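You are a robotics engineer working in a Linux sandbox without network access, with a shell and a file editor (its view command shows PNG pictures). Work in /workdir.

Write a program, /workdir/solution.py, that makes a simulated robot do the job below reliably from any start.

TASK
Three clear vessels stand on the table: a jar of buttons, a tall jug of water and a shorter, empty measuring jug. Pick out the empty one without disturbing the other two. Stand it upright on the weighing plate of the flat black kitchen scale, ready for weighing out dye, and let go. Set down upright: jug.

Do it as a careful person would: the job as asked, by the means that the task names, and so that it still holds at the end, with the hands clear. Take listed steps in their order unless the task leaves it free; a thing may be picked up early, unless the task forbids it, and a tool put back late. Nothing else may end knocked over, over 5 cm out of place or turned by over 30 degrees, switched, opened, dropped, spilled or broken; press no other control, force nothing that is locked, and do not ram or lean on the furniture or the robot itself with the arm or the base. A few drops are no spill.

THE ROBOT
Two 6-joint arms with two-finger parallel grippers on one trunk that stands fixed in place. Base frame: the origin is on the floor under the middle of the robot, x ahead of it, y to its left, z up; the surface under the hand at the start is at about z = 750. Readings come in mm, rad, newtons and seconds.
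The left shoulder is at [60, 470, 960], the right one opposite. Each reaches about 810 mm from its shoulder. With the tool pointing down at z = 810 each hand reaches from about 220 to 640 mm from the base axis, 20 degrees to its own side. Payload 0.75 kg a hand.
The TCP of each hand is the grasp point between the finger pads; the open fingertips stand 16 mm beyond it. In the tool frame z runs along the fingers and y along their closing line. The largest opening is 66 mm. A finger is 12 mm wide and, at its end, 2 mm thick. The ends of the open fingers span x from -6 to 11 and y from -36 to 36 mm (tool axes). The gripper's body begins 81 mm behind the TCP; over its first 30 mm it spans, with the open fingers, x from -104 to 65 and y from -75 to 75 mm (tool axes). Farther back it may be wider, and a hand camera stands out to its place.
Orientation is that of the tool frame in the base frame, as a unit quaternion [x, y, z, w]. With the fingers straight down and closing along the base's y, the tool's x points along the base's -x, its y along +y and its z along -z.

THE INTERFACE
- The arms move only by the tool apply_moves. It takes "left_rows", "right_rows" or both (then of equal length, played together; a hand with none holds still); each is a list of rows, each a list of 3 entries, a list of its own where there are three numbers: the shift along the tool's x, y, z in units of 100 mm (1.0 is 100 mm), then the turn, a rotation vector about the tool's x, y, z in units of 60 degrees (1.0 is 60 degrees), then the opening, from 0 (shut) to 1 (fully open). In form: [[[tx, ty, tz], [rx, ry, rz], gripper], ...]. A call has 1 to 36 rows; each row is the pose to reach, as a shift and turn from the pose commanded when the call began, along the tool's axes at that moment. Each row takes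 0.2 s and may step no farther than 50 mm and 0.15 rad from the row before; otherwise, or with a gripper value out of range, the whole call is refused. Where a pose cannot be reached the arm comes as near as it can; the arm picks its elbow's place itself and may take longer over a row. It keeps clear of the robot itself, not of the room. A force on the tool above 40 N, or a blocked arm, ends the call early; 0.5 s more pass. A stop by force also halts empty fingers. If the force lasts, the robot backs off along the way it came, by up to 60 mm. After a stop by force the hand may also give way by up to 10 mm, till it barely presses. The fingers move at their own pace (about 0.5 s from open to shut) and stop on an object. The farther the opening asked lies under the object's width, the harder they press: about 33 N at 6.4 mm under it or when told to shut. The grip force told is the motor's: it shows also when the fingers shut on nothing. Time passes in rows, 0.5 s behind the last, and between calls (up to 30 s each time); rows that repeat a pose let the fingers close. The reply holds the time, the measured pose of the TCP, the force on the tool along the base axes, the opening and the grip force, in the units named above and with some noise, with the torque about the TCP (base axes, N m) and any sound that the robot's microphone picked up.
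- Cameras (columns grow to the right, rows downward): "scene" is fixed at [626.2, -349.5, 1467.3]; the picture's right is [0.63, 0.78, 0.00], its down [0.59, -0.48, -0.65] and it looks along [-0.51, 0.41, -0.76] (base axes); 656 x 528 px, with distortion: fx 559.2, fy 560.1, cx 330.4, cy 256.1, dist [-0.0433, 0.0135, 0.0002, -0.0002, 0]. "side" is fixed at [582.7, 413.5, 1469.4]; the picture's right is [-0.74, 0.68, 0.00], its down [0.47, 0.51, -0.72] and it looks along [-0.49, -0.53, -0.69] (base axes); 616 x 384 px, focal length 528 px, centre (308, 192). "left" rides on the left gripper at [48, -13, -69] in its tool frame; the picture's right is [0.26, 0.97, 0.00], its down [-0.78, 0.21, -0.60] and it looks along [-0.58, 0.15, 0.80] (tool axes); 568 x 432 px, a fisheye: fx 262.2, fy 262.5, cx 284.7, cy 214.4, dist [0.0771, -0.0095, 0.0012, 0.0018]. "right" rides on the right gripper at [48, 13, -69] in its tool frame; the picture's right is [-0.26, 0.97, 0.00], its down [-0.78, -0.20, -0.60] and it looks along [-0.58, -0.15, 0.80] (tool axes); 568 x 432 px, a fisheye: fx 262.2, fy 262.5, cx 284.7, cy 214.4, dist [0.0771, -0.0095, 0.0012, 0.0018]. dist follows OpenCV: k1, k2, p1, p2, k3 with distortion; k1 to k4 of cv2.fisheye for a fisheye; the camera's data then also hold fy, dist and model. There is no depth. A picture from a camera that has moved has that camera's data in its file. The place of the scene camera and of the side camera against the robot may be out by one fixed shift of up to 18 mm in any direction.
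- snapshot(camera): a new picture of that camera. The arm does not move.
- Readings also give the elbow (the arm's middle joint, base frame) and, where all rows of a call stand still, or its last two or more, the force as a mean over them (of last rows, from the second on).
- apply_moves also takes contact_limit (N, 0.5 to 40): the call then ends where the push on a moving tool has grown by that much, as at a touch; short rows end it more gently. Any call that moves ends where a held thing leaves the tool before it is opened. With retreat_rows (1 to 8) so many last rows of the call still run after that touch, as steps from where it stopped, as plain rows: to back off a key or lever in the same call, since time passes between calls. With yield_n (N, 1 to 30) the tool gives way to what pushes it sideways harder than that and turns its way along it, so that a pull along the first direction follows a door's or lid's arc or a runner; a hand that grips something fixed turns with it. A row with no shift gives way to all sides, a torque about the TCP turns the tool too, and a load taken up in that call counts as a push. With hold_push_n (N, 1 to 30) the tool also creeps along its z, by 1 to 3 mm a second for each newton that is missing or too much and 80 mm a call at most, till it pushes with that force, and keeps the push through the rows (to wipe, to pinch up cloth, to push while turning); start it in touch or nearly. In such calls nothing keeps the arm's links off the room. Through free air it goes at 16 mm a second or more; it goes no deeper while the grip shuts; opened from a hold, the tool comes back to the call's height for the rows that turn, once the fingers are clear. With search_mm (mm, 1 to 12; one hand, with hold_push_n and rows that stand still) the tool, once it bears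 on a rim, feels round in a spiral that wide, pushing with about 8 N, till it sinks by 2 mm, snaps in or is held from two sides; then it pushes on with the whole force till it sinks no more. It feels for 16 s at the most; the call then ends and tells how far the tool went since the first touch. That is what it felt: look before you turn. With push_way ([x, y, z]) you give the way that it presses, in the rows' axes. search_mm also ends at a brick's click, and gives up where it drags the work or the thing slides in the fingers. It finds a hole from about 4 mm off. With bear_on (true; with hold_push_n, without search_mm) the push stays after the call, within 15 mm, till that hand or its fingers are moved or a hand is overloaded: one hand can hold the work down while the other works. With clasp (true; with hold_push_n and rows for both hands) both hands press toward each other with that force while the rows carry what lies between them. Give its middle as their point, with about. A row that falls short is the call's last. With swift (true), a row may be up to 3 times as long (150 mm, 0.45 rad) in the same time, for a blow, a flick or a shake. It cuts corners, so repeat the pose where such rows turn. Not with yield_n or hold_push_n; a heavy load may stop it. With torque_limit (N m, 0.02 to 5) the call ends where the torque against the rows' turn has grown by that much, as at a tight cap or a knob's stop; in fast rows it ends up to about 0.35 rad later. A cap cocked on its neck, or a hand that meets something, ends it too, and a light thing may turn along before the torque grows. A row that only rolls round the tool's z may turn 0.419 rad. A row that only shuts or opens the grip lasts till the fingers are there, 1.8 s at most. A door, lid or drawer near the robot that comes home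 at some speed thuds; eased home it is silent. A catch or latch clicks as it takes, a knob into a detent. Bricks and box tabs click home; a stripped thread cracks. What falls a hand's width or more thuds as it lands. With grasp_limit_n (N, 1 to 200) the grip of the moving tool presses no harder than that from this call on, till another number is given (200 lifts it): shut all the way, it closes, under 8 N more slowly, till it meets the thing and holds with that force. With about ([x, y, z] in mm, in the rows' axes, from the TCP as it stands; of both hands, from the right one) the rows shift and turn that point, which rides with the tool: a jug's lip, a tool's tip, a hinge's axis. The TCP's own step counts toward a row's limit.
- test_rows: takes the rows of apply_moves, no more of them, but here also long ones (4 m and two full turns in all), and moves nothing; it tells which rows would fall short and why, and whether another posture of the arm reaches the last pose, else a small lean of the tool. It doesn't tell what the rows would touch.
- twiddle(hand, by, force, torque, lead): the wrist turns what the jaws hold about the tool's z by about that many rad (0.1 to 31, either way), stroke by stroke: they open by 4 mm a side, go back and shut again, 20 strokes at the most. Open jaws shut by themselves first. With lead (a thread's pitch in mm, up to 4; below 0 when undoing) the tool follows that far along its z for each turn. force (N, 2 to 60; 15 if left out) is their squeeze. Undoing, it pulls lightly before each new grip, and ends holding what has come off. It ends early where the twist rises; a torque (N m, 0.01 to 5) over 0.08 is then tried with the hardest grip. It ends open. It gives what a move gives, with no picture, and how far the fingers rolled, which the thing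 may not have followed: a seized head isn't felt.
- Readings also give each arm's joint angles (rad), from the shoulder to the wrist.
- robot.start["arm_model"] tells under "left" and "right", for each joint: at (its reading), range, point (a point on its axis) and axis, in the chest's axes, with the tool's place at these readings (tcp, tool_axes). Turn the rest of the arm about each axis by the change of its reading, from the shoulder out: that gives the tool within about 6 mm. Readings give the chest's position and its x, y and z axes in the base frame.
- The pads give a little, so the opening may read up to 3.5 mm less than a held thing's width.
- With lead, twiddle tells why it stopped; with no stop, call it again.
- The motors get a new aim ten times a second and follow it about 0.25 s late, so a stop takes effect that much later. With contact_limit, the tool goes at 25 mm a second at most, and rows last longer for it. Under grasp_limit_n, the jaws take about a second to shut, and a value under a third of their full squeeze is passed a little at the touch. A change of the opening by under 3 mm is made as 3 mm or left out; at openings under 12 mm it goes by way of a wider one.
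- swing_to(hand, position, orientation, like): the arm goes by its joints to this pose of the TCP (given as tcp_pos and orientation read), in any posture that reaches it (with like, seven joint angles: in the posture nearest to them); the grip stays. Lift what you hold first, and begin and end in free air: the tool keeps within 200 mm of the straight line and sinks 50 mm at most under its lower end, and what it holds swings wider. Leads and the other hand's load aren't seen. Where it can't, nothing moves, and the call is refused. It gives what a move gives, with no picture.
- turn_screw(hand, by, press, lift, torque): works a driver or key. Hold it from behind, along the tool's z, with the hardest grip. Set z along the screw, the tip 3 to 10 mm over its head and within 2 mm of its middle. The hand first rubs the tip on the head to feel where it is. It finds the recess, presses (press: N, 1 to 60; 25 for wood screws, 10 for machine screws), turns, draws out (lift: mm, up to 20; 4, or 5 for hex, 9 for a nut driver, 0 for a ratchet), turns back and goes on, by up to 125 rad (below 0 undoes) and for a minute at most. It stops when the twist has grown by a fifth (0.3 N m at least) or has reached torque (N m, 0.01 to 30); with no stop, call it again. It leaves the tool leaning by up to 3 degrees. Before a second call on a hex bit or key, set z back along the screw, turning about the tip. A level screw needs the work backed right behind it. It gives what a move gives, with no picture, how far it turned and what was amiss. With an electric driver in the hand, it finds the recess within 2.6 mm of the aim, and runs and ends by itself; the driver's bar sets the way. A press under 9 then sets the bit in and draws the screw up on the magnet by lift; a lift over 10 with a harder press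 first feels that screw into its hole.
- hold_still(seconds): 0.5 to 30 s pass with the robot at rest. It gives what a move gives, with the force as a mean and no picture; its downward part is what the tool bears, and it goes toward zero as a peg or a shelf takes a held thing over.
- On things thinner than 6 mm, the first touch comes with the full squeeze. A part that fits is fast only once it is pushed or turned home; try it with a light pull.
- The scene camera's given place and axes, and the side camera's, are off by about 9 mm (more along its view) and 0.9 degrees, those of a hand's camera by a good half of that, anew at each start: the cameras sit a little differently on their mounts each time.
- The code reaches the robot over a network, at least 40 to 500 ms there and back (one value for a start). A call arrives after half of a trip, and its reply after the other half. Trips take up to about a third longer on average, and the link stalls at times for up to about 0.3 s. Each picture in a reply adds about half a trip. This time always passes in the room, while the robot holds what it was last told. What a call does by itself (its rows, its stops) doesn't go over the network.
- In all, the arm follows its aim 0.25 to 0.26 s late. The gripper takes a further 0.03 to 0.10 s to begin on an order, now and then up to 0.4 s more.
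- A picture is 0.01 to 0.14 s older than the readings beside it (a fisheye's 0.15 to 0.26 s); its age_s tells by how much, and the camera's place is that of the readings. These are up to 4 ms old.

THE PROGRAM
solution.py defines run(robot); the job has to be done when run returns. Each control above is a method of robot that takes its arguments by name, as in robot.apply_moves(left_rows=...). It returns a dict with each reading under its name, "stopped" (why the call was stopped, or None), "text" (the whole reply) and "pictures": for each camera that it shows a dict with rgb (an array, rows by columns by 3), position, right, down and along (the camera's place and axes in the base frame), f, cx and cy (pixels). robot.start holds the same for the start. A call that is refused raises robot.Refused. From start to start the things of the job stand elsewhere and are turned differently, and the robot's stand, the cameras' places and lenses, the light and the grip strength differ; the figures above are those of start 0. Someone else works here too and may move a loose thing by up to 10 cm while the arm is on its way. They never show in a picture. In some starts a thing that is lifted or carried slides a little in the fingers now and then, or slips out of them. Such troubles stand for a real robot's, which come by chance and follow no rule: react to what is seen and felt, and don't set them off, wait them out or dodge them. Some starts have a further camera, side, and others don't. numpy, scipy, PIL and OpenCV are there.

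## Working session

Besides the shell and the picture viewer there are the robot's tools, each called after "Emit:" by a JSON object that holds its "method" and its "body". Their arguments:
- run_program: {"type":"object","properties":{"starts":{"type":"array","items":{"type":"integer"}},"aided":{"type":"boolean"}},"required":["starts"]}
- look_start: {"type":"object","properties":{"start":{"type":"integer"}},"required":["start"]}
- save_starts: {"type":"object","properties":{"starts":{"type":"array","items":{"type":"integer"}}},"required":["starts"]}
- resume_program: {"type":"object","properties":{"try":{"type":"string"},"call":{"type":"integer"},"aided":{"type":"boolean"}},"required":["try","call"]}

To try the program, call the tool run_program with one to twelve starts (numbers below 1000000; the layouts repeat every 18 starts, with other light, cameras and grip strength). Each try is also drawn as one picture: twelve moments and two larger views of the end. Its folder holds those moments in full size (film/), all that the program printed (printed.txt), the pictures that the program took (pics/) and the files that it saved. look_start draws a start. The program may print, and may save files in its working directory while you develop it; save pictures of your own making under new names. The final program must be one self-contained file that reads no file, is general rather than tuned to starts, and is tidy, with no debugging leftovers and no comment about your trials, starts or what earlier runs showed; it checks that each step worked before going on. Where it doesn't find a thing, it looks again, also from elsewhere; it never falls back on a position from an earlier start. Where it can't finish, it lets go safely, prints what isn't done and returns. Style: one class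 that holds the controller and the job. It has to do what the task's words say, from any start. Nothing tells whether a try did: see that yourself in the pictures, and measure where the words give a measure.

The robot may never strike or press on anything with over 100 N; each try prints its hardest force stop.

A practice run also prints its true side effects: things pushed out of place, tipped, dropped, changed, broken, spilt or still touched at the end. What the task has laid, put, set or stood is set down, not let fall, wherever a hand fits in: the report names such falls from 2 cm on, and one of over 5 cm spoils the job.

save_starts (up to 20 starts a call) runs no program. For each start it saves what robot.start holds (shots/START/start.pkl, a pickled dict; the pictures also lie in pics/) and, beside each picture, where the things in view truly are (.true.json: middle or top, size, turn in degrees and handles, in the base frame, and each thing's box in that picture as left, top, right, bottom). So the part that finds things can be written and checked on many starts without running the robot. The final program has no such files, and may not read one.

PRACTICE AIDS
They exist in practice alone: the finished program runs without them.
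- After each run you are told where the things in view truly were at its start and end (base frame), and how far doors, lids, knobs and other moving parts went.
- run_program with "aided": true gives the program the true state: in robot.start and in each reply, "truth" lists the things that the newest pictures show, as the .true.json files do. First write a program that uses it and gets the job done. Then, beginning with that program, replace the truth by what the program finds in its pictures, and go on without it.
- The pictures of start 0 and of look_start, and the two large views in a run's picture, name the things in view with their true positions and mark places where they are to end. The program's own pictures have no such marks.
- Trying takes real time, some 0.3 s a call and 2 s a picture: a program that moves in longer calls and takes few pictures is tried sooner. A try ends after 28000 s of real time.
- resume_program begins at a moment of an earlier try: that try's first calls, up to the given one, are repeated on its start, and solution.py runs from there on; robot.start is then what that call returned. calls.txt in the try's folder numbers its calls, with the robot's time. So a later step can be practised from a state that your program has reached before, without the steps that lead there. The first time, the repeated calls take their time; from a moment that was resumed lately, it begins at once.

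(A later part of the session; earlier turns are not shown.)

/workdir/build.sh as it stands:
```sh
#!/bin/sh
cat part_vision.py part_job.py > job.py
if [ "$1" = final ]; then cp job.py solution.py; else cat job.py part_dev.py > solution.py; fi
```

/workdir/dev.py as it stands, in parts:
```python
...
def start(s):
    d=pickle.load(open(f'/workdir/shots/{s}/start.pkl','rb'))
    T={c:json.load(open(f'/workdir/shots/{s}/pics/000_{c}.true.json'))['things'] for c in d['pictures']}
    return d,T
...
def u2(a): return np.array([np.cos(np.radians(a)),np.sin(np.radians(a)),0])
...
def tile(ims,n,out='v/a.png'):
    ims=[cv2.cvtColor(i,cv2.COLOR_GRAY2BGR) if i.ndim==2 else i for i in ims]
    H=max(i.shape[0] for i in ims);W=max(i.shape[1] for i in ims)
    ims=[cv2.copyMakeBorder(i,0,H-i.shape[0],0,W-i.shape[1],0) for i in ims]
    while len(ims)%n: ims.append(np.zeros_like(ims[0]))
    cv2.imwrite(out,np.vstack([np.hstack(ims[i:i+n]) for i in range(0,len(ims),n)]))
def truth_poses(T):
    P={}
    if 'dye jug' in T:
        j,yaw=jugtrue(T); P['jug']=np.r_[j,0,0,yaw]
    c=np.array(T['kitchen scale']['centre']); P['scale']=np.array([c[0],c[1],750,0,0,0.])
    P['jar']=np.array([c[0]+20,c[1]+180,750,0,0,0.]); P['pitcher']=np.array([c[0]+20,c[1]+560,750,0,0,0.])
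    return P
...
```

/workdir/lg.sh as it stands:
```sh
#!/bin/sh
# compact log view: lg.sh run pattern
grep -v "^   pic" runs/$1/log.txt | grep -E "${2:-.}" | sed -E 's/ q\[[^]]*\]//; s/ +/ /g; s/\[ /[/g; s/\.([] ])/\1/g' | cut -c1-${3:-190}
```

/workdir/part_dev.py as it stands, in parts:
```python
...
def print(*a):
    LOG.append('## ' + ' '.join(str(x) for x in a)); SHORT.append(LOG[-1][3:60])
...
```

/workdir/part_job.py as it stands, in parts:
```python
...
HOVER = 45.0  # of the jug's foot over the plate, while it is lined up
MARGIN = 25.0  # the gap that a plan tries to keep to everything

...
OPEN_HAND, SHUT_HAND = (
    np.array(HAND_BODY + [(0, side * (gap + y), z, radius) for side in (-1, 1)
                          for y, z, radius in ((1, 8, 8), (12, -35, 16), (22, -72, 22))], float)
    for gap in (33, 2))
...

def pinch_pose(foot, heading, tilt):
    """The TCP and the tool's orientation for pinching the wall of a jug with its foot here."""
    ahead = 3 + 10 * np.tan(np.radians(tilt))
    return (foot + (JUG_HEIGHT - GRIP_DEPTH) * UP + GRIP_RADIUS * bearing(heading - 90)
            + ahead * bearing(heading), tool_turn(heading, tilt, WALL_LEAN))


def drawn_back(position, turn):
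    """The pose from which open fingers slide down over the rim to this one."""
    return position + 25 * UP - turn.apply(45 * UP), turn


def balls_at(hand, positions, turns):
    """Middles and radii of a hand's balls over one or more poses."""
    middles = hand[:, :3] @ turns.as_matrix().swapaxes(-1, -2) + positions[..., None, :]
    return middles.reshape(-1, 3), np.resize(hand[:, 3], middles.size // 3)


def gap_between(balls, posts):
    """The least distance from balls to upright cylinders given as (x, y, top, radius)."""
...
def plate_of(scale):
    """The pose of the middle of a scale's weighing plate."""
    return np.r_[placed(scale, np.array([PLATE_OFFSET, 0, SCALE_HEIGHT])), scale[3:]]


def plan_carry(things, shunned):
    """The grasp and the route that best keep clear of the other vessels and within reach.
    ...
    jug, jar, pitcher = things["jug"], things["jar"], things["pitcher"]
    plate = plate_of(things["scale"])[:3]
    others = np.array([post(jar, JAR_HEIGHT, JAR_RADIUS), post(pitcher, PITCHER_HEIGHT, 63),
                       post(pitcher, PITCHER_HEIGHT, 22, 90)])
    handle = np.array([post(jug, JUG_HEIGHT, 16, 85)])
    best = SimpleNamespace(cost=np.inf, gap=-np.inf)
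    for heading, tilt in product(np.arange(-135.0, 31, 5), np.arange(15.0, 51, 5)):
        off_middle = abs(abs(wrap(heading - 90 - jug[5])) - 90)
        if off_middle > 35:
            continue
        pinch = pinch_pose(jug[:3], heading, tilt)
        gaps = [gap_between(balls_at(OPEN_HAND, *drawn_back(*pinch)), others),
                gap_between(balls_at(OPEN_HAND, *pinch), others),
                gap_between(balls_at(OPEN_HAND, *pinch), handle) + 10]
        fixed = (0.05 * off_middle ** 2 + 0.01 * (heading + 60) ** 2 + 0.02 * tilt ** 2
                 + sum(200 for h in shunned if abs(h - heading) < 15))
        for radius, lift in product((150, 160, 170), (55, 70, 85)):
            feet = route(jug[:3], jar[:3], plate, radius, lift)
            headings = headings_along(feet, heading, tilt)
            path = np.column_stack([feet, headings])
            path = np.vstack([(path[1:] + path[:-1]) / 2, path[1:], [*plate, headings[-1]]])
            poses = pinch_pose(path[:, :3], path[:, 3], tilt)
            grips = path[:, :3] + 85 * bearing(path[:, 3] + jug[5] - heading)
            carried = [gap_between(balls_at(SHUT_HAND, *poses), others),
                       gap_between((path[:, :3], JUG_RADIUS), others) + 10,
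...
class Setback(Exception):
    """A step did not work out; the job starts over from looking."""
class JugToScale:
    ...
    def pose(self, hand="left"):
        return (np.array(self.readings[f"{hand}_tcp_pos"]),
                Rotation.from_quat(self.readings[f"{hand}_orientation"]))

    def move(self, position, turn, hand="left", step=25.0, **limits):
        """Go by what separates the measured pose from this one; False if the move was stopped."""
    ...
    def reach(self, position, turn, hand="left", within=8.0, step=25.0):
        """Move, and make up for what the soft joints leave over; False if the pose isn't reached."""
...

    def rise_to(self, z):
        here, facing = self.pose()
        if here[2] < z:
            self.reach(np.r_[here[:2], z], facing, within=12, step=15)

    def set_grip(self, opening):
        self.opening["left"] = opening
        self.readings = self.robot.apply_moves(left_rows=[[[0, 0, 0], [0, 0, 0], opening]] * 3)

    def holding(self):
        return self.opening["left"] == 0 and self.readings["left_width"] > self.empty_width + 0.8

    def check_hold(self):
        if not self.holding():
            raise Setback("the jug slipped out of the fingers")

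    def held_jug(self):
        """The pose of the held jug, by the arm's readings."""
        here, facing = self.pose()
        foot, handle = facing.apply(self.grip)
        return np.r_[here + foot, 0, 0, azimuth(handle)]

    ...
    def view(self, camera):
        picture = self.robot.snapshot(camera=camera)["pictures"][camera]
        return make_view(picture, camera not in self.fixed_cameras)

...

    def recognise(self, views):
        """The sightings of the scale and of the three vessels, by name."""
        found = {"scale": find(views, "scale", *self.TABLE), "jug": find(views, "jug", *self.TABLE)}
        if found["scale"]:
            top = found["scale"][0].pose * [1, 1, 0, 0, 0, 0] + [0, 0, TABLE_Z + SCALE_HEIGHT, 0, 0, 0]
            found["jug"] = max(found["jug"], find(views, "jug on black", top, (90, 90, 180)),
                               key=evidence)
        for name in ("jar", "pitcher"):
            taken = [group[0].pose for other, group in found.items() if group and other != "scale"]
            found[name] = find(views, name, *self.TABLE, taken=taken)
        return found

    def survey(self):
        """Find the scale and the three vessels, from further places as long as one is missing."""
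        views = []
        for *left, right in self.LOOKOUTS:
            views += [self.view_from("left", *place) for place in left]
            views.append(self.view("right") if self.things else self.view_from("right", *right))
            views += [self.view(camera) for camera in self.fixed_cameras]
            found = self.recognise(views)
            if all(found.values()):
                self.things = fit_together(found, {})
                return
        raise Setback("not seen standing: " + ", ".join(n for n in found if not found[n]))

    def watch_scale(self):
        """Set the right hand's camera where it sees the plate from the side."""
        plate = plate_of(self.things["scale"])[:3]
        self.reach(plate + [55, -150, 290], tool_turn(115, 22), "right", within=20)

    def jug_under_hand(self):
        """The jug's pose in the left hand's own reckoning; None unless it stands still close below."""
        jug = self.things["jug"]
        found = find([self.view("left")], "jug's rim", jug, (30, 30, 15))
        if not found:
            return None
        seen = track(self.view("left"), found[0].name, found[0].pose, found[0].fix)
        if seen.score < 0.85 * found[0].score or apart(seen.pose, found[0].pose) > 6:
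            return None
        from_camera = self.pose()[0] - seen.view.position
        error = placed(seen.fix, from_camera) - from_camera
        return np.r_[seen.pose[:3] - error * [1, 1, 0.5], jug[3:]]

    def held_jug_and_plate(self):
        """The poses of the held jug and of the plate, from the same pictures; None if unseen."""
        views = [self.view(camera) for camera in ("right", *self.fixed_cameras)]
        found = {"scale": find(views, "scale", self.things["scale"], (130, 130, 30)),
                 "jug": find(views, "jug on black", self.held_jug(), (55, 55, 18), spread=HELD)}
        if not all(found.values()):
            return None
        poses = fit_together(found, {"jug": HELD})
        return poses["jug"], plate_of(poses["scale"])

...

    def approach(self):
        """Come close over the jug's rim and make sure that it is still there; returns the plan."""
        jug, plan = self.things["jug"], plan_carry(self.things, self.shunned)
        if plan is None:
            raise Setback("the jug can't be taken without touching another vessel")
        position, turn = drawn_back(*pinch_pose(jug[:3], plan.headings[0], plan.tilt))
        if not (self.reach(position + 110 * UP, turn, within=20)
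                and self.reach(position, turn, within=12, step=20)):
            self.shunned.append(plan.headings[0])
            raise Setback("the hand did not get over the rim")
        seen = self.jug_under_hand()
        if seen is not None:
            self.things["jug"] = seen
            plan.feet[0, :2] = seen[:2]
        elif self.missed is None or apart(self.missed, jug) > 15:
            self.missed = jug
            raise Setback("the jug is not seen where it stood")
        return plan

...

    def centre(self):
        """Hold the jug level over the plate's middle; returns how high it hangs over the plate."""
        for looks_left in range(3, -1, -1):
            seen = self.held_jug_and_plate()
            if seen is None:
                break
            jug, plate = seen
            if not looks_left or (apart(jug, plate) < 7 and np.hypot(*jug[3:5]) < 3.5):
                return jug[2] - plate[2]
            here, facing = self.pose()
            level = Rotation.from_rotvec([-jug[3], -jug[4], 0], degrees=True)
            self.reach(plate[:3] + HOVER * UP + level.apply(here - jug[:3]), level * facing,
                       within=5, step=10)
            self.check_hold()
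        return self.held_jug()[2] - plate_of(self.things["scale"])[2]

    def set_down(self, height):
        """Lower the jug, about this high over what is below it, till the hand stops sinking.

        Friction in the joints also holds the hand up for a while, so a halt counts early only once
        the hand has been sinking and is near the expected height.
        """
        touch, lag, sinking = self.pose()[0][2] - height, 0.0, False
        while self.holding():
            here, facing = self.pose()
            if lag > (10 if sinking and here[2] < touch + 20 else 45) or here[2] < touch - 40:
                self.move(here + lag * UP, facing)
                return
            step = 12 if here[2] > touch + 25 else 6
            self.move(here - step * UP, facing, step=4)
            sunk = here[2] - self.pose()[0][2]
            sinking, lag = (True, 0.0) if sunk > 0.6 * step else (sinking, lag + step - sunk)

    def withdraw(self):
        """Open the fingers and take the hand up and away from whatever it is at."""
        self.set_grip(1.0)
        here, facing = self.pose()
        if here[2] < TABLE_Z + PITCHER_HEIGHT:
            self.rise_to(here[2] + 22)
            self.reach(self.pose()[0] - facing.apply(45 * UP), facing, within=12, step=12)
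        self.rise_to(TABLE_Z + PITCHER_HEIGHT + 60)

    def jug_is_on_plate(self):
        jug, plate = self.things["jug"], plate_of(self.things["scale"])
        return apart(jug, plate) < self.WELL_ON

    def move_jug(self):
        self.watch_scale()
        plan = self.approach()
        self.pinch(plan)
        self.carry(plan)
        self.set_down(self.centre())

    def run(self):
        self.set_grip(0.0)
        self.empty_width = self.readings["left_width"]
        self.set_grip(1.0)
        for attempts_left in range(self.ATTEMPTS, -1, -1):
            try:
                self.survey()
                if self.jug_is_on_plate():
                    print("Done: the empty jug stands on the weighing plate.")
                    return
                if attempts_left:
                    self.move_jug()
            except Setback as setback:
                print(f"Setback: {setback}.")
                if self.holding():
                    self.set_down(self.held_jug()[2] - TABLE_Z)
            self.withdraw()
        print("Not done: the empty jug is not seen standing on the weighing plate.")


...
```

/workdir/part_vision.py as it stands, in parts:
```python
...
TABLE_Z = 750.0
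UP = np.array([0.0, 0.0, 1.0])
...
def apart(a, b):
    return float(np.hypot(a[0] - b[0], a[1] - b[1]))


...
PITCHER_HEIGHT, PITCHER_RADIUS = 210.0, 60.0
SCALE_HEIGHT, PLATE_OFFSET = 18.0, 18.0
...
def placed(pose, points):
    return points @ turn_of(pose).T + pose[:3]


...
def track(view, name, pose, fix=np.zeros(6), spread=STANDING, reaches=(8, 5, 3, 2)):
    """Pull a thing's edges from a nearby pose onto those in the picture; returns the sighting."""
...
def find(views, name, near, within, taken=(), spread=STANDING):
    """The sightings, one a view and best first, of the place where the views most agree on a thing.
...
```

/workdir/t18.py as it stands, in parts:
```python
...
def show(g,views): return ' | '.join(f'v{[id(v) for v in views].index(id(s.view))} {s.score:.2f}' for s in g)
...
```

```bash
cd /workdir && python - <<'E'
s=open('part_job.py').read()
def rep(a,b):
    global s
    assert s.count(a)==1,(a,s.count(a)); s=s.replace(a,b)
def between(a,b,new):
    global s
    i=s.index(a); j=s.index(b,i); s=s[:i]+new+s[j:]
between('def drawn_back','def balls_at','''def drawn_back(position, turn, far):
    """A pose on the line by which open fingers come down to this one; at 1 they clear the rim."""
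    return position + np.multiply.outer(far, 54 * UP + 42 * np.cross(UP, turn.apply([0, 1, 0]))), turn


''')
rep('''        gaps = [gap_between(balls_at(OPEN_HAND, *drawn_back(*pinch)), others),
                gap_between(balls_at(OPEN_HAND, *pinch), others),
''','''        gaps = [gap_between(balls_at(OPEN_HAND, *drawn_back(*pinch, np.arange(0, 2.3, 0.4))), others),
''')
rep('product((150, 160, 170), (55, 70, 85))','product((160, 170, 180), (55, 70, 85))')
rep('MARGIN = 25.0','MARGIN = 30.0')
between('    def recognise','    def survey','''    def recognise(self, views):
        """The sightings of the scale and of the three vessels, by name."""
        scale, taken = find(views, "scale", *self.TABLE), []
        found = {"scale": scale, "jug": []}
        if scale:
            top = np.r_[scale[0].pose[:2], TABLE_Z + SCALE_HEIGHT, 0, 0, 0]
            found["jug"] = max(find(views, "jug", *self.TABLE, taken=[top]),
                               find(views, "jug on black", top, (90, 90, 180)), key=evidence)
        for name in ("jar", "pitcher"):
            taken = [group[0].pose for other, group in found.items() if group and other != "scale"]
            found[name] = find(views, name, *self.TABLE, taken=taken)
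        return found

'''.replace('scale, taken = find(views, "scale", *self.TABLE), []','scale = find(views, "scale", *self.TABLE)'))
between('    def jug_under_hand','    def held_jug_and_plate','''    def jug_under_hand(self):
        """The jug's pose in the left hand's own reckoning; None unless it stands still close by."""
        jug = self.things["jug"]
        found = find([self.view("left")], "jug's rim", jug, (40, 40, 15))
        if not found:
            return None
        seen = track(self.view("left"), found[0].name, found[0].pose, found[0].fix)
        if seen.score < 0.85 * found[0].score or apart(seen.pose, found[0].pose) > 8:
            return None
        from_camera = self.pose()[0] - seen.view.position
        error = placed(seen.fix, from_camera) - from_camera
        return np.r_[seen.pose[:2] - error[:2], jug[2:]] - 0.3 * error[2] * np.r_[UP, 0, 0, 0]

''')
between('    def approach','    def pinch','''    def approach(self, plan):
        """Come down to just over the jug's rim, steering by the hand's camera.

        A jug that is not seen as surveyed may have been moved, and is surveyed again; if it then
        stands where it stood, the approach goes on with what the camera does show.
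        """
        surveyed = self.things["jug"]
        confirmed = self.missed is not None and apart(self.missed, surveyed) < 20
        for far in (2.2, 1.0):
            jug = self.things["jug"]
            pinch = pinch_pose(jug[:3], plan.headings[0], plan.tilt)
            if not self.reach(*drawn_back(*pinch, far), within=12):
                self.shunned.append(plan.headings[0])
                raise Setback("the hand did not get over the rim")
            seen = self.jug_under_hand()
            if not confirmed and (seen is None or apart(seen, surveyed) > 32):
                self.missed = surveyed
                raise Setback("the jug is not seen where it stood")
            if seen is not None:
                self.things["jug"] = seen
                plan.feet[0, :2] = seen[:2]

''')
between('    def centre','    def jug_is_on_plate','''    def centre(self):
        """Hold the jug level over the plate's middle; returns the way left from its foot to there."""
        for looks_left in range(3, -1, -1):
            seen = self.held_jug_and_plate()
            if seen is None:
                break
            jug, plate = seen
            if not looks_left or (apart(jug, plate) < 7 and np.hypot(*jug[3:5]) < 3.5):
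                return plate[:3] - jug[:3]
            here, facing = self.pose()
            level = Rotation.from_rotvec([-jug[3], -jug[4], 0], degrees=True)
            self.reach(plate[:3] + HOVER * UP + level.apply(here - jug[:3]), level * facing,
                       within=5, step=10)
            self.check_hold()
        return (plate_of(self.things["scale"])[2] - self.held_jug()[2]) * UP

    def set_down(self, way):
        """Lower the jug, by about this way, till the hand no longer follows its command down.

        Friction in the joints holds the hand up at first, and may do so again while it is high.
        """
        touch = self.pose()[0] + way
        aside, lag = np.clip(way, -7, 7) * [1, 1, 0], -35.0
        while self.holding():
            here, facing = self.pose()
            height = here[2] - touch[2]
            if lag > (6 if height < 20 else 30) or height < -40:
                self.move(here + lag * UP, facing)
                return
            step = np.clip(height / 2.5, 4, 12)
            self.move(here + aside - step * UP, facing, step=6)
            sunk = here[2] - self.pose()[0][2]
            aside, lag = 0, 0.0 if sunk > 0.6 * step and height < 35 else lag + max(step - sunk, 0)

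    def withdraw(self):
        """Open the fingers and take the hand up and back from whatever it is at."""
        self.set_grip(1.0)
        here, facing = self.pose()
        if here[2] < TABLE_Z + PITCHER_HEIGHT:
            self.reach(here + 60 * UP, facing, within=12, step=15)
            self.reach(*drawn_back(here + 60 * UP, facing, 1.2), within=15)

''')
between('    def rise_to','    def set_grip','')
rep('''        self.watch_scale()
        plan = self.approach()
''','''        plan = plan_carry(self.things, self.shunned)
        if plan is None:
            raise Setback("the jug can't be taken without touching another vessel")
        self.watch_scale()
        self.approach(plan)
''')
rep('self.set_down(self.held_jug()[2] - TABLE_Z)','self.set_down((TABLE_Z - self.held_jug()[2]) * UP)')
open('part_job.py','w').write(s)
E
./build.sh; cat t15.py | head -20
```

```text
from dev import *
import job as V,time
from scipy.spatial.transform import Rotation as Rot
np.set_printoptions(suppress=True,linewidth=200,precision=1)
old=Rot.from_euler('z',-50,degrees=True)*Rot.from_euler('x',4,degrees=True)*Rot.from_euler('y',-30,degrees=True)*Rot.from_quat([0,1,0,0])
print((old.inv()*V.tool_turn(-50,30,4)).magnitude())
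for s in range(18):
    d,T=start(s); TT={t['name']:t for c in T for t in T[c]}; P=truth_poses(TT)
    t=time.time(); r=V.plan_carry(P,P['scale'][:3]+[18,0,18],[])
    print(s,P['jar'][:2],P['jug'][:2]-P['jar'][:2],P['jug'][5],f'tilt {r.tilt} h {r.headings[[0,-1]].round()} gap {r.gap:.0f} reach {r.reach:.0f} lift {r.feet[0,2]-750} rad {V.apart(r.feet[len(r.feet)//2], P["jar"]):.0f} cost {r.cost:.0f} {time.time()-t:.1f}s')
```

```bash
cd /workdir && cat > ed.py <<'E'
class F:
    def __init__(s,n): s.n=n; s.s=open(n).read()
    def rep(s,a,b):
        assert s.s.count(a)==1,(a,s.s.count(a)); s.s=s.s.replace(a,b); s.save()
    def between(s,a,b,new):
        i=s.s.index(a); j=s.s.index(b,i) if b else len(s.s); s.s=s.s[:i]+new+s.s[j:]; s.save()
    def save(s): open(s.n,'w').write(s.s)
E
python - <<'E'
from ed import F
f=F('part_job.py')
f.between('        touch = self.pose()[0] + way','    def jug_is_on_plate','''        here, facing = self.pose()
        touch, lag = here[2] + way[2], -35.0
        self.move(here + np.clip(way, -7, 7), facing)
        while self.holding():
            here, facing = self.pose()
            height = here[2] - touch
            if lag > (6 if height < 20 else 30) or height < -40:
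                self.move(here + lag * UP, facing)
                return
            step = np.clip(height / 2.5, 4, 12)
            self.move(here - step * UP, facing, step=6)
            sunk = here[2] - self.pose()[0][2]
            lag = 0.0 if sunk > 0.6 * step else lag + step - sunk

    def withdraw(self):
        """Open the fingers and take the hand up and back from whatever it is at."""
        self.set_grip(1.0)
        here, facing = self.pose()
        if here[2] < TABLE_Z + PITCHER_HEIGHT + 100:
            self.reach(here + 60 * UP, facing, within=12, step=15)
            self.reach(*drawn_back(here + 60 * UP, facing, 1.2), within=15)

''')
E
./build.sh; sed -i "s/V.plan_carry(P,P\['scale'\]\[:3\]+\[18,0,18\],\[\])/V.plan_carry(P,[])/; /^old/d; /^print((old/d" t15.py; python t15.py
```

```text
0 [340.  40.] [-44.5 132.8] -177.0 tilt 35.0 h [-20. -92.] gap 17 reach 577 lift 70.0 rad 170 cost 757 0.4s
1 [340. -10.] [-53.8 202.4] -83.0 tilt 50.0 h [-80. -88.] gap 21 reach 577 lift 85.0 rad 160 cost 494 0.4s
2 [340.  40.] [-67.3 162.7] 45.0 tilt 40.0 h [-110.  -90.] gap 31 reach 558 lift 85.0 rad 160 cost 256 0.4s
3 [340. -10.] [-86.5 167.8] 21.0 tilt 50.0 h [  5. -88.] gap 21 reach 576 lift 85.0 rad 160 cost 537 0.4s
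4 [340.  40.] [ -2.1 210.5] -139.0 tilt 35.0 h [ 30. -92.] gap 17 reach 566 lift 70.0 rad 160 cost 584 0.4s
5 [390.  90.] [-44.3 184.5] 10.0 tilt 35.0 h [  0. -86.] gap 28 reach 558 lift 70.0 rad 160 cost 223 0.4s
6 [340.  40.] [  9.5 206.2] 177.0 tilt 45.0 h [-10. -88.] gap 30 reach 555 lift 85.0 rad 170 cost 238 0.4s
7 [340.  90.] [-79.5 144.5] -2.0 tilt 20.0 h [ -10. -104.] gap 30 reach 560 lift 55.0 rad 160 cost 183 0.4s
8 [390.  40.] [-99.3 177.5] 89.0 tilt 50.0 h [-80. -82.] gap 21 reach 563 lift 85.0 rad 160 cost 331 0.5s
9 [340.  40.] [-54.5 150.2] 72.0 tilt 40.0 h [-100.  -90.] gap 31 reach 558 lift 85.0 rad 160 cost 219 0.4s
10 [390.  90.] [-114.   179.8] 78.0 tilt 35.0 h [-90. -86.] gap 28 reach 558 lift 70.0 rad 160 cost 199 0.2s
11 [340.  90.] [ -4.1 192.4] 133.0 tilt 25.0 h [-50. -98.] gap 27 reach 549 lift 55.0 rad 160 cost 158 0.2s
12 [340.  90.] [-81.4 200.3] -5.0 tilt 25.0 h [-15. -98.] gap 27 reach 549 lift 55.0 rad 160 cost 181 0.2s
13 [340.  40.] [-79.6 210. ] -20.0 tilt 40.0 h [-25. -90.] gap 36 reach 558 lift 85.0 rad 160 cost 213 0.2s
14 [390.  90.] [-52.2 201.6] -60.0 tilt 35.0 h [-60. -86.] gap 28 reach 558 lift 70.0 rad 160 cost 182 0.2s
15 [390.  40.] [ -1.5 158.8] -177.0 tilt 50.0 h [-15. -82.] gap 7 reach 573 lift 85.0 rad 170 cost 1065 0.2s
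16 [390.  40.] [-138.7  215.5] -91.0 tilt 50.0 h [-85. -82.] gap 21 reach 563 lift 85.0 rad 160 cost 378 0.2s
17 [340.  40.] [-55.3 199.7] -23.0 tilt 40.0 h [-30. -90.] gap 36 reach 558 lift 85.0 rad 160 cost 213 0.2s
```

```bash
cd /workdir && sed -i 's/if off_middle > 35:/if off_middle > 50:/' part_job.py && ./build.sh && cat > t20.py <<'E'
from dev import *
import job as V,time
from multiprocessing import Pool
def one(k):
    rng=np.random.default_rng(k); d,T=start(k%18); TT={t['name']:t for c in T for t in T[c]}; P=truth_poses(TT); j0=P['jug'].copy()
    while True:
        j=j0.copy(); j[:3]+=rng.uniform(50,100)*u2(rng.uniform(0,360)); h=j[:3]+85*u2(j[5])
        if V.apart(j,P['jar'])>118 and V.apart(j,P['pitcher'])>128 and V.apart(h,P['jar'])>68 and V.apart(h,P['pitcher'])>78 and j[0]>230 and h[0]>185: break
    P['jug']=j; r=V.plan_carry(P,[])
    return k,(j-P['jar'])[[0,1,5]].round(),*( (r.gap,r.reach,r.headings[0],r.tilt) if r else (-1,0,0,0))
if __name__=='__main__':
    R=Pool(2).map(one,range(144)); R.sort(key=lambda r:r[2])
    print(np.percentile([r[2] for r in R],[0,5,10,25,50]).round(),max(r[3] for r in R))
    for r in R[:8]: print(r[0],r[1],np.round(r[2:]))
E
python t20.py; python t15.py | cut -c1-140 | sed -n '1p;5p;16p'
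```

```text
[12. 15. 21. 21. 28.] 579.4028273968163
78 [ 71. 170. 177.] [ 12. 553. -25.  50.]
15 [  63.  177. -177.] [ 12. 573. -20.  50.]
18 [  11.  165. -177.] [ 13. 555. -20.  45.]
132 [ 29. 152. 177.] [  13.  567. -135.   35.]
123 [  78.  187. -177.] [ 14. 573. -15.  50.]
105 [  80.  154. -177.] [  14.  573. -135.   50.]
108 [  11.  161. -177.] [  14.  579. -135.   30.]
141 [  85.  157. -177.] [  15.  573. -135.   50.]
0 [340.  40.] [-44.5 132.8] -177.0 tilt 40.0 h [-135.  -90.] gap 23 reach 568 lift 85.0 rad 170 cost 462 0.3s
4 [340.  40.] [ -2.1 210.5] -139.0 tilt 35.0 h [ 30. -92.] gap 17 reach 566 lift 70.0 rad 160 cost 584 0.3s
15 [390.  40.] [ -1.5 158.8] -177.0 tilt 50.0 h [-15. -82.] gap 7 reach 573 lift 85.0 rad 170 cost 1065 0.3s
```

```bash
cd /workdir && python - <<'E'
from ed import F
f=F('part_job.py')
f.rep('''        fixed = (0.05 * off_middle ** 2 + 0.01 * (heading + 60) ** 2 + 0.02 * tilt ** 2
                 + sum(200 for h in shunned if abs(h - heading) < 15))''','''        fixed = (0.05 * off_middle ** 2 + 30 * max(off_middle - 35, 0) + 0.01 * (heading + 60) ** 2
                 + 0.02 * tilt ** 2 + sum(400 for h in shunned if abs(h - heading) < 15))''')
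E
./build.sh; python t15.py | cut -c1-140 | sed -n '1p;5p;16p'
```

```text
0 [340.  40.] [-44.5 132.8] -177.0 tilt 40.0 h [-135.  -90.] gap 23 reach 568 lift 85.0 rad 170 cost 672 0.3s
4 [340.  40.] [ -2.1 210.5] -139.0 tilt 35.0 h [ 30. -92.] gap 17 reach 566 lift 70.0 rad 160 cost 584 0.3s
15 [390.  40.] [ -1.5 158.8] -177.0 tilt 50.0 h [-15. -82.] gap 7 reach 573 lift 85.0 rad 170 cost 1065 0.3s
```

Emit:
{"method": "run_program", "body": {"starts": [18,22,33,21], "aided": true}}

```text
start 18: the program ran to its end; ended at 93 s after 60 calls; force stops 0; side effects: none; picture: runs/007_start18/film.png
truly, at the start (base frame, mm): dye jug middle [281.0, 172.0, 822.0], turned -177.0 degrees; kitchen scale pan top [338.0, -140.0, 768.0], turned -90.0 degrees; lid middle [340.0, 40.0, 917.0], turned -90.0 degrees; row counter count key middle [459.0, 214.0, 771.0], slid to -0.0 (shut 0.0, open 2.0); row counter reset key middle [459.0, 180.0, 771.0], slid to -0.0 (shut 0.0, open 2.0); row counter middle [470.0, 200.0, 759.0], turned -90.0 degrees; water jug middle [364.0, 420.0, 855.0], turned 0.0 degrees; button jar middle [340.0, 40.0, 832.0], turned -90.0 degrees; kitchen scale middle [320.0, -140.0, 759.0], turned -90.0 degrees; button middle [352.0, 61.0, 757.0], turned 50.0 degrees; button middle [328.0, 61.0, 757.0], turned 100.0 degrees; kitchen scale tare button middle [234.0, -195.0, 769.0], slid to -0.0 (shut 0.0, open 2.0); button middle [365.0, 40.0, 757.0], turned -60.0 degrees; button middle [340.0, 40.0, 757.0], turned 0.0 degrees; knot of waste yarn middle [559.0, 328.0, 757.0]; button middle [316.0, 40.0, 757.0], turned 150.0 degrees
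truly, at the end (base frame, mm): dye jug middle [336.0, -129.0, 840.0], turned 98.0 degrees; kitchen scale pan top [338.0, -140.0, 768.0], turned -90.0 degrees; lid middle [340.0, 40.0, 917.0], turned -90.0 degrees; warp beam middle [533.0, -238.0, 764.0], turned to -0.0 degrees (shut 0.0, open -14.0); kitchen scale middle [320.0, -140.0, 759.0], turned -90.0 degrees; kitchen scale tare button middle [234.0, -195.0, 769.0], slid to -0.0 (shut 0.0, open 2.0); grooved heddle bar middle [633.0, -263.0, 781.0], turned 166.0 degrees; button jar middle [340.0, 40.0, 832.0], turned -90.0 degrees; water jug middle [364.0, 420.0, 855.0], turned 0.0 degrees; warp thread middle [676.0, -306.0, 773.0]; warp thread middle [677.0, -300.0, 773.0]; warp thread middle [678.0, -296.0, 773.0]; warp thread middle [679.0, -312.0, 773.0]; warp thread middle [680.0, -290.0, 773.0]; warp thread middle [681.0, -285.0, 773.0]; warp thread middle [682.0, -319.0, 773.0]
truly, parts that move: row counter count key slides from 0 (shut) to 2 (open) mm: -0 at the start, -0 to -0 on the way, -0 at the end; row counter reset key slides from 0 (shut) to 2 (open) mm: -0 at the start, -0 to -0 on the way, -0 at the end; kitchen scale tare button slides from 0 (shut) to 2 (open) mm: -0 at the start, -0 to -0 on the way, -0 at the end; warp beam turns from 0 (shut) to -14 (open) degrees: -0 at the start, -0 to -0 on the way, -0 at the end; warp beam wing nut turns from 0 (shut) to 180 (open) degrees: 0 at the start, 0 to 0 on the way, 0 at the end
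Done: the empty jug stands on the weighing plate.

start 22: the program ran to its end; ended at 137 s after 85 calls; force stops 0; side effects: none; picture: runs/007_start22/film.png
truly, at the start (base frame, mm): dye jug middle [327.0, 241.0, 822.0], turned -139.0 degrees; kitchen scale pan top [338.0, -140.0, 768.0], turned -90.0 degrees; lid middle [340.0, 40.0, 917.0], turned -90.0 degrees; button jar middle [340.0, 40.0, 832.0], turned -90.0 degrees; kitchen scale middle [320.0, -140.0, 759.0], turned -90.0 degrees; water jug middle [364.0, 420.0, 855.0], turned 0.0 degrees; kitchen scale tare button middle [234.0, -195.0, 769.0], slid to -0.0 (shut 0.0, open 2.0); button middle [328.0, 19.0, 757.0], turned -160.0 degrees; button middle [352.0, 19.0, 757.0], turned -110.0 degrees; button middle [340.0, 40.0, 757.0], turned 0.0 degrees; button middle [316.0, 40.0, 757.0], turned 150.0 degrees; button middle [365.0, 40.0, 757.0], turned -60.0 degrees; row counter count key middle [459.0, 214.0, 771.0], slid to -0.0 (shut 0.0, open 2.0); button middle [328.0, 61.0, 757.0], turned 100.0 degrees; button middle [352.0, 61.0, 757.0], turned 50.0 degrees; row counter reset key middle [459.0, 180.0, 771.0], slid to -0.0 (shut 0.0, open 2.0)
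truly, at the end (base frame, mm): dye jug middle [331.0, -122.0, 840.0], turned 98.0 degrees; kitchen scale pan top [338.0, -140.0, 768.0], turned -90.0 degrees; lid middle [340.0, 40.0, 917.0], turned -90.0 degrees; warp beam middle [533.0, -238.0, 764.0], turned to -0.0 degrees (shut 0.0, open -14.0); kitchen scale tare button middle [234.0, -195.0, 769.0], slid to -0.0 (shut 0.0, open 2.0); kitchen scale middle [320.0, -140.0, 759.0], turned -90.0 degrees; grooved heddle bar middle [633.0, -263.0, 781.0], turned 166.0 degrees; button jar middle [340.0, 40.0, 832.0], turned -90.0 degrees; water jug middle [364.0, 420.0, 855.0], turned 0.0 degrees; warp thread middle [676.0, -306.0, 773.0]; warp thread middle [677.0, -300.0, 773.0]; warp thread middle [678.0, -296.0, 773.0]; warp thread middle [679.0, -312.0, 773.0]; warp thread middle [680.0, -290.0, 773.0]; warp thread middle [681.0, -285.0, 773.0]; warp thread middle [682.0, -319.0, 773.0]
truly, parts that move: kitchen scale tare button slides from 0 (shut) to 2 (open) mm: -0 at the start, -0 to -0 on the way, -0 at the end; row counter count key slides from 0 (shut) to 2 (open) mm: -0 at the start, -0 to -0 on the way, -0 at the end; row counter reset key slides from 0 (shut) to 2 (open) mm: -0 at the start, -0 to -0 on the way, -0 at the end; warp beam turns from 0 (shut) to -14 (open) degrees: -0 at the start, -0 to -0 on the way, -0 at the end; warp beam wing nut turns from 0 (shut) to 180 (open) degrees: 0 at the start, 0 to 0 on the way, 0 at the end
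Setback: the jug is not seen where it stood. / Done: the empty jug stands on the weighing plate.

start 33: the program ran to its end; ended at 132 s after 81 calls; force stops 0; side effects: none; picture: runs/007_start33/film.png
truly, at the start (base frame, mm): dye jug middle [374.0, 198.0, 822.0], turned -177.0 degrees; kitchen scale pan top [388.0, -140.0, 768.0], turned -90.0 degrees; lid middle [390.0, 40.0, 917.0], turned -90.0 degrees; kitchen scale middle [370.0, -140.0, 759.0], turned -90.0 degrees; button jar middle [390.0, 40.0, 832.0], turned -90.0 degrees; button middle [402.0, 19.0, 757.0], turned -110.0 degrees; kitchen scale tare button middle [284.0, -195.0, 769.0], slid to -0.0 (shut 0.0, open 2.0); button middle [378.0, 19.0, 757.0], turned -160.0 degrees; button middle [415.0, 40.0, 757.0], turned -60.0 degrees; button middle [390.0, 40.0, 757.0], turned 0.0 degrees; button middle [366.0, 40.0, 757.0], turned 150.0 degrees; button middle [402.0, 61.0, 757.0], turned 50.0 degrees; button middle [378.0, 61.0, 757.0], turned 100.0 degrees; warp beam middle [583.0, -238.0, 764.0], turned to -0.0 degrees (shut 0.0, open -14.0); warp beam wing nut middle [626.0, -69.0, 764.0], turned to 0.0 degrees (shut 0.0, open 180.0); row counter reset key middle [509.0, 180.0, 771.0], slid to -0.0 (shut 0.0, open 2.0)
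truly, at the end (base frame, mm): dye jug middle [376.0, -168.0, 840.0], turned -129.0 degrees; kitchen scale pan top [388.0, -140.0, 768.0], turned -90.0 degrees; lid middle [390.0, 40.0, 917.0], turned -90.0 degrees; warp beam middle [583.0, -238.0, 764.0], turned to -0.0 degrees (shut 0.0, open -14.0); kitchen scale middle [370.0, -140.0, 759.0], turned -90.0 degrees; kitchen scale tare button middle [284.0, -195.0, 769.0], slid to -0.0 (shut 0.0, open 2.0); grooved heddle bar middle [683.0, -263.0, 781.0], turned 166.0 degrees; button jar middle [390.0, 40.0, 832.0], turned -90.0 degrees; water jug middle [414.0, 420.0, 855.0], turned 0.0 degrees; warp thread middle [726.0, -306.0, 773.0]; warp thread middle [727.0, -300.0, 773.0]; warp thread middle [728.0, -296.0, 773.0]; warp thread middle [729.0, -312.0, 773.0]; warp thread middle [730.0, -290.0, 773.0]; warp thread middle [731.0, -285.0, 773.0]; warp thread middle [732.0, -319.0, 773.0]
truly, parts that move: kitchen scale tare button slides from 0 (shut) to 2 (open) mm: -0 at the start, -0 to -0 on the way, -0 at the end; warp beam turns from 0 (shut) to -14 (open) degrees: -0 at the start, -0 to -0 on the way, -0 at the end; warp beam wing nut turns from 0 (shut) to 180 (open) degrees: 0 at the start, 0 to 0 on the way, 0 at the end; row counter reset key slides from 0 (shut) to 2 (open) mm: -0 at the start, -0 to -0 on the way, -0 at the end; row counter count key slides from 0 (shut) to 2 (open) mm: -0 at the start, -0 to -0 on the way, -0 at the end
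Setback: the fingers did not get down over the rim. / Done: the empty jug stands on the weighing plate.

start 21: the program ran to its end; ended at 427 s after 185 calls; force stops 0; side effects: none; picture: runs/007_start21/film.png
truly, at the start (base frame, mm): dye jug middle [267.0, 163.0, 822.0], turned 21.0 degrees; kitchen scale pan top [338.0, -190.0, 768.0], turned -90.0 degrees; lid middle [340.0, -10.0, 917.0], turned -90.0 degrees; button jar middle [340.0, -10.0, 832.0], turned -90.0 degrees; row counter reset key middle [459.0, 130.0, 771.0], slid to -0.0 (shut 0.0, open 2.0); button middle [328.0, 11.0, 757.0], turned 100.0 degrees; button middle [352.0, 11.0, 757.0], turned 50.0 degrees; row counter count key middle [459.0, 164.0, 771.0], slid to -0.0 (shut 0.0, open 2.0); button middle [340.0, -10.0, 757.0], turned 0.0 degrees; button middle [315.0, -10.0, 757.0], turned 150.0 degrees; button middle [364.0, -10.0, 757.0], turned -60.0 degrees; row counter middle [470.0, 150.0, 759.0], turned -90.0 degrees; button middle [328.0, -31.0, 757.0], turned -160.0 degrees; button middle [352.0, -31.0, 757.0], turned -110.0 degrees; water jug middle [364.0, 370.0, 855.0], turned 0.0 degrees; kitchen scale middle [320.0, -190.0, 759.0], turned -90.0 degrees
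truly, at the end (base frame, mm): dye jug middle [322.0, -253.0, 840.0], turned -103.0 degrees; kitchen scale pan top [338.0, -190.0, 768.0], turned -90.0 degrees; lid middle [340.0, -10.0, 917.0], turned -90.0 degrees; warp beam middle [533.0, -288.0, 764.0], turned to -0.0 degrees (shut 0.0, open -14.0); kitchen scale middle [320.0, -190.0, 759.0], turned -90.0 degrees; kitchen scale tare button middle [234.0, -245.0, 769.0], slid to -0.0 (shut 0.0, open 2.0); water jug middle [364.0, 370.0, 855.0], turned 0.0 degrees; grooved heddle bar middle [633.0, -313.0, 781.0], turned 166.0 degrees; warp thread middle [676.0, -356.0, 773.0]; warp thread middle [677.0, -350.0, 773.0]; warp thread middle [678.0, -346.0, 773.0]; warp thread middle [679.0, -362.0, 773.0]; warp thread middle [680.0, -340.0, 773.0]; button jar middle [340.0, -10.0, 832.0], turned -90.0 degrees; warp thread middle [681.0, -335.0, 773.0]; warp thread middle [682.0, -369.0, 773.0]
truly, parts that move: row counter reset key slides from 0 (shut) to 2 (open) mm: -0 at the start, -0 to -0 on the way, -0 at the end; row counter count key slides from 0 (shut) to 2 (open) mm: -0 at the start, -0 to -0 on the way, -0 at the end; kitchen scale tare button slides from 0 (shut) to 2 (open) mm: -0 at the start, -0 to -0 on the way, -0 at the end; warp beam turns from 0 (shut) to -14 (open) degrees: -0 at the start, -0 to -0 on the way, -0 at the end; warp beam wing nut turns from 0 (shut) to 180 (open) degrees: 0 at the start, 0 to 0 on the way, 0 at the end
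Setback: the jug is not seen where it stood. / Setback: the arm could not follow the route. / Setback: the fingers did not get down over the rim. / Setback: the fingers did not get down over the rim. / Setback: the fingers did not get down over the rim. / Setback: the arm could not follow the route. / Not done: the empty jug is not seen standing on the weigh
```

```bash
cd /workdir && ./lg.sh 007_start21 "plan_carry|rim|under|pinch|carry|held_jug|centre|##|TRUE|stopped" 230 | sed -n 1,42p
```

```text
 plan_carry [0.3s] tilt 50.0 h [10 -12 -34 -56 -65 -68 -72 -77 -82 -88] gap 19 reach 583 lift 85.0 rad 160 cost 714
 find [0.3s] jug's rim 
 jug_under_hand [0.3s] None
## Setback: the jug is not seen where it stood.
 plan_carry [0.3s] tilt 50.0 h [10 -12 -34 -56 -65 -68 -72 -77 -82 -88] gap 19 reach 583 lift 85.0 rad 160 cost 697
 find [0.3s] jug's rim 
 jug_under_hand [0.3s] None
 find [0.3s] jug's rim 
 jug_under_hand [0.3s] None
77.2 l pinch n11 [279 96 874] e[2.1 -0.2 1.5] r[-0.1 -0 0.2] F[-0 -2 5] w66.1 g0.0 JUG [253.5 157.8 750 ] y21 t0 
78.6 l pinch.reach n2 [279 96 874] e[1.4 0 -0.1] r[-0 -0.1 0.2] F[0 -1 4] w66.1 g0.1 JUG [253.5 157.8 750 ] y21 t0 
80.6 l pinch.set_grip n3 [280 96 874] e[-0.4 0.7 -1.5] r[-0.1 0.1 0.1] F[-1 -0 5] w9.1 g33.0 JUG [252.9 146.9 754 ] y25 t4 
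83.0 l carry.reach n7 [279 96 960] e[-2.9 3.2 -19.9] r[2.7 0.7 0 ] F[1 1 -11] w4.2 g32.7 JUG [274.6 160 804 ] y8 t7 
84.7 l carry.reach n3 [279 96 960] e[-1.6 0.8 -1.1] r[0.2 0 -0.2] F[-0 -1 -11] w4.2 g33.0 JUG [277.6 155 820 ] y8 t7 
86.7 l carry.reach n5 [331 83 960] e[2.3 -3.2 5.1] r[-0.8 0.1 0.7] F[4 -17 -5] w4.2 g33.0 JUG [353.9 133.3 826 ] y-13 t7 
88.6 l carry.reach n5 [373 79 960] e[1.1 -0.1 -1.1] r[0.2 0.4 -0.5] F[7 -16 -6] w4.2 g32.8 JUG [413.3 118.5 821 ] y-36 t7 
90.7 l carry.reach n5 [408 58 960] e[-5.2 -0.5 13.7] r[-1.1 -0.7 -0.2] F[-11 11 -2] w4.2 g33.3 JUG [459.3 79.3 839 ] y-58 t10 
92.0 l carry.reach n2 [408 58 960] e[0.7 1 0.9] r[-0.1 0.1 -0.2] F[-12 10 -1] w4.2 g33.5 JUG [464.3 82.3 825 ] y-58 t8 
94.0 l carry.reach n5 [440 13 960] e[1 1.4 -0.8] r[0.3 0.1 0.1] F[-13 12 -2] w4.2 g33.4 JUG [499.3 29.3 824 ] y-67 t8 
96.2 l carry.reach n6 [453 -47 960] e[0.4 0.6 -1.9] r[-0 -0.1 0.3] F[-16 17 -2] w4.2 g32.9 JUG [512.8 -35.5 824 ] y-69 t9 
98.4 l carry.reach n6 [439 -107 960] e[0.9 -0.4 1 ] r[-0 -0 -0] F[-17 21 -3] w4.2 g33.1 JUG [500 -101.1 827 ] y-74 t8 
100.6 l carry.reach n6 [402 -156 960] e[1.4 0.4 -2.4] r[0.4 0 0.1] F[-17 28 -5] w4.2 g33.0 JUG [463.2 -154.8 824 ] y-79 t8 
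102.7 l carry.reach n6 [346 -187 960] e[1.1 -0.5 0.5] r[0.2 -0 -0.1] F[-7 13 -1] w4.2 g32.7 JUG [407.5 -192.6 827 ] y-84 t9 
105.0 l carry.reach n7 [281 -217 937] e[-1.3 -0.7 3.3] r[-0.2 -0.3 -0.1] F[-5 15 1] w4.2 g33.3 JUG [339 -228.5 808 ] y-90 t9 
 held_jug_and_plate [1.3s] None
 plan_carry [0.2s] tilt 50.0 h [-100 -88] gap 43 reach 595 lift 55.0 rad 182 cost 855
 find [0.3s] jug's rim v0 0.73 [335 -240 -101]
 jug_under_hand [0.4s] [333.5 -240.4 767.5 -0 -0 -97.2]
 find [0.3s] jug's rim v0 0.59 [335 -240 -99]
 jug_under_hand [0.4s] [334.7 -239.6 766.2 -0 -0 -97.2]
165.2 l pinch n10 [275 -244 891] e[-0.8 7.1 10.1] r[0.1 0.1 0.2] F[-5 10 4] w66.1 g0.0 JUG [338.8 -235.8 768 ] y-101 t0 left hand out of reach, approached as far as the arm can: row 8 (row 8: joint 2 at its end (1 is at the should
166.6 l pinch.reach n3 [275 -244 891] e[-1.9 5.2 6.7] r[-0.3 -0.2 0.2] F[2 -2 5] w66.1 g0.0 JUG [338.8 -235.8 768 ] y-101 t0 left hand out of reach, approached as far as the arm can: row 2 (row 2: joint 2 at its end (1 is at the s
168.0 l pinch.reach n3 [275 -244 891] e[-2.7 6.1 -5.6] r[0.5 0.2 0.2] F[-1 3 2] w66.1 g0.0 JUG [338.8 -235.8 768 ] y-101 t0 left hand out of reach, approached as far as the arm can: row 2 (row 2: joint 2 at its end (1 is at the sh
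169.5 l pinch.reach n3 [275 -244 891] e[-2.9 4.8 -1 ] r[-0 -0.2 0.1] F[-4 10 2] w66.1 g0.0 JUG [338.8 -235.8 768 ] y-101 t0 left hand out of reach, approached as far as the arm can: row 2 (row 2: joint 2 at its end (1 is at the sh
171.5 l pinch.set_grip n3 [273 -240 890] e[0.1 0 0.2] r[0.1 0.1 0.1] F[-3 6 1] w10.6 g33.0 JUG [327 -231.6 770 ] y-98 t2 
172.7 l carry.reach n4 [275 -244 930] e[-2.8 4.9 -39.7] r[0.1 0.1 0.5] F[7 -12 -0] w10.6 g32.4 JUG [327 -231.6 770 ] y-98 t2 left hand out of reach, approached as far as the arm can: row 1 (row 1: joint 2 at its end (1 is at the s
173.8 l carry.reach n4 [275 -244 930] e[-3.1 5.5 -31.3] r[0.1 0.1 0.5] F[-4 7 -0] w10.6 g32.7 JUG [327 -230.6 778 ] y-98 t2 left hand out of reach, approached as far as the arm can: row 1 (row 1: joint 2 at its end (1 is at the sh
175.2 l carry.reach n4 [275 -244 930] e[-3.6 6.5 -22.8] r[0.2 -0 0.5] F[-3 4 -0] w10.6 g33.3 JUG [327 -230.6 787 ] y-98 t2 left hand out of reach, approached as far as the arm can: row 2 (row 2: joint 2 at its end (1 is at the sho
## Setback: the arm could not follow the route.
 plan_carry [0.2s] tilt 50.0 h [-85 -88] gap 46 reach 590 lift 55.0 rad 183 cost 697
 find [0.3s] jug's rim v0 0.70 [325 -238 -97]
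 jug_under_hand [0.4s] [324.4 -237.7 767.2 -0.1 0 -94.5]
```

```bash
cd /workdir && ./lg.sh 007_start21 "find|fit_tog" 200 | sed -n '8,20p'; cat > t16.py <<'E'
from dev import *
import sys
L=pickle.load(open(f'runs/{sys.argv[1]}/log.pkl','rb'))
if len(sys.argv)==2: print([f'{i}:{c[:2]}:{t[:6]}' for i,(c,o,l,t) in enumerate(L)]); sys.exit()
ims=[]
for i in map(int,sys.argv[3:]):
    c,o,l,t=L[i]; im=o['pictures'][c]['rgb'][:,:,::-1].copy(); cv2.putText(im,f'{i} {c} {t}',(5,15),0,.5,(0,0,255),1); ims.append(im)
tile(ims,int(sys.argv[2]))
E
python t16.py 007_start21 3 1 11 12 13 14 15
```

```text
 find [0.7s] scale v4 0.64 [309 -195 0] | v2 0.61 [315 -208 0] | v1 0.48 [321 -214 -0]
 find [3.6s] jug v1 0.77 [255 149 23] | v4 0.62 [244 143 22] | v3 0.51 [254 145 20] | v0 0.46 [251 154 25]
 find [1.6s] jug on black 
 find [0.8s] jar v4 0.94 [328 -10 -0] | v1 0.91 [344 -20 1] | v3 0.77 [321 18 -7] | v0 0.56 [321 -52 2]
 find [2.9s] pitcher v0 0.70 [343 366 -6] | v3 0.64 [346 368 -6] | v1 0.59 [351 369 -2]
 fit_together [0.1s] scale [319.7 -200.3 749.2 0.1 0 -0 ] jug [254 150 748.8 0.1 0 23.3] jar [340.7 -16.8 751.8 -0 0 -2.8] pitcher [342.9 363.3 749.8 -0.1 0.1 -4.3]
 find [0.3s] jug's rim 
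 find [0.3s] jug's rim 
 find [0.2s] scale 
 find [1.1s] jug on black v2 0.61 [333 -239 -72] | v0 0.57 [343 -226 -87]
 find [0.8s] scale v4 0.60 [308 -194 0] | v2 0.55 [323 -195 0] | v1 0.39 [327 -213 -1]
 find [4.0s] jug v4 0.46 [333 4 119] | v2 0.43 [330 0 114]
 find [2.5s] jug on black v4 0.79 [325 -215 -100] | v2 0.54 [340 -237 -96]
```

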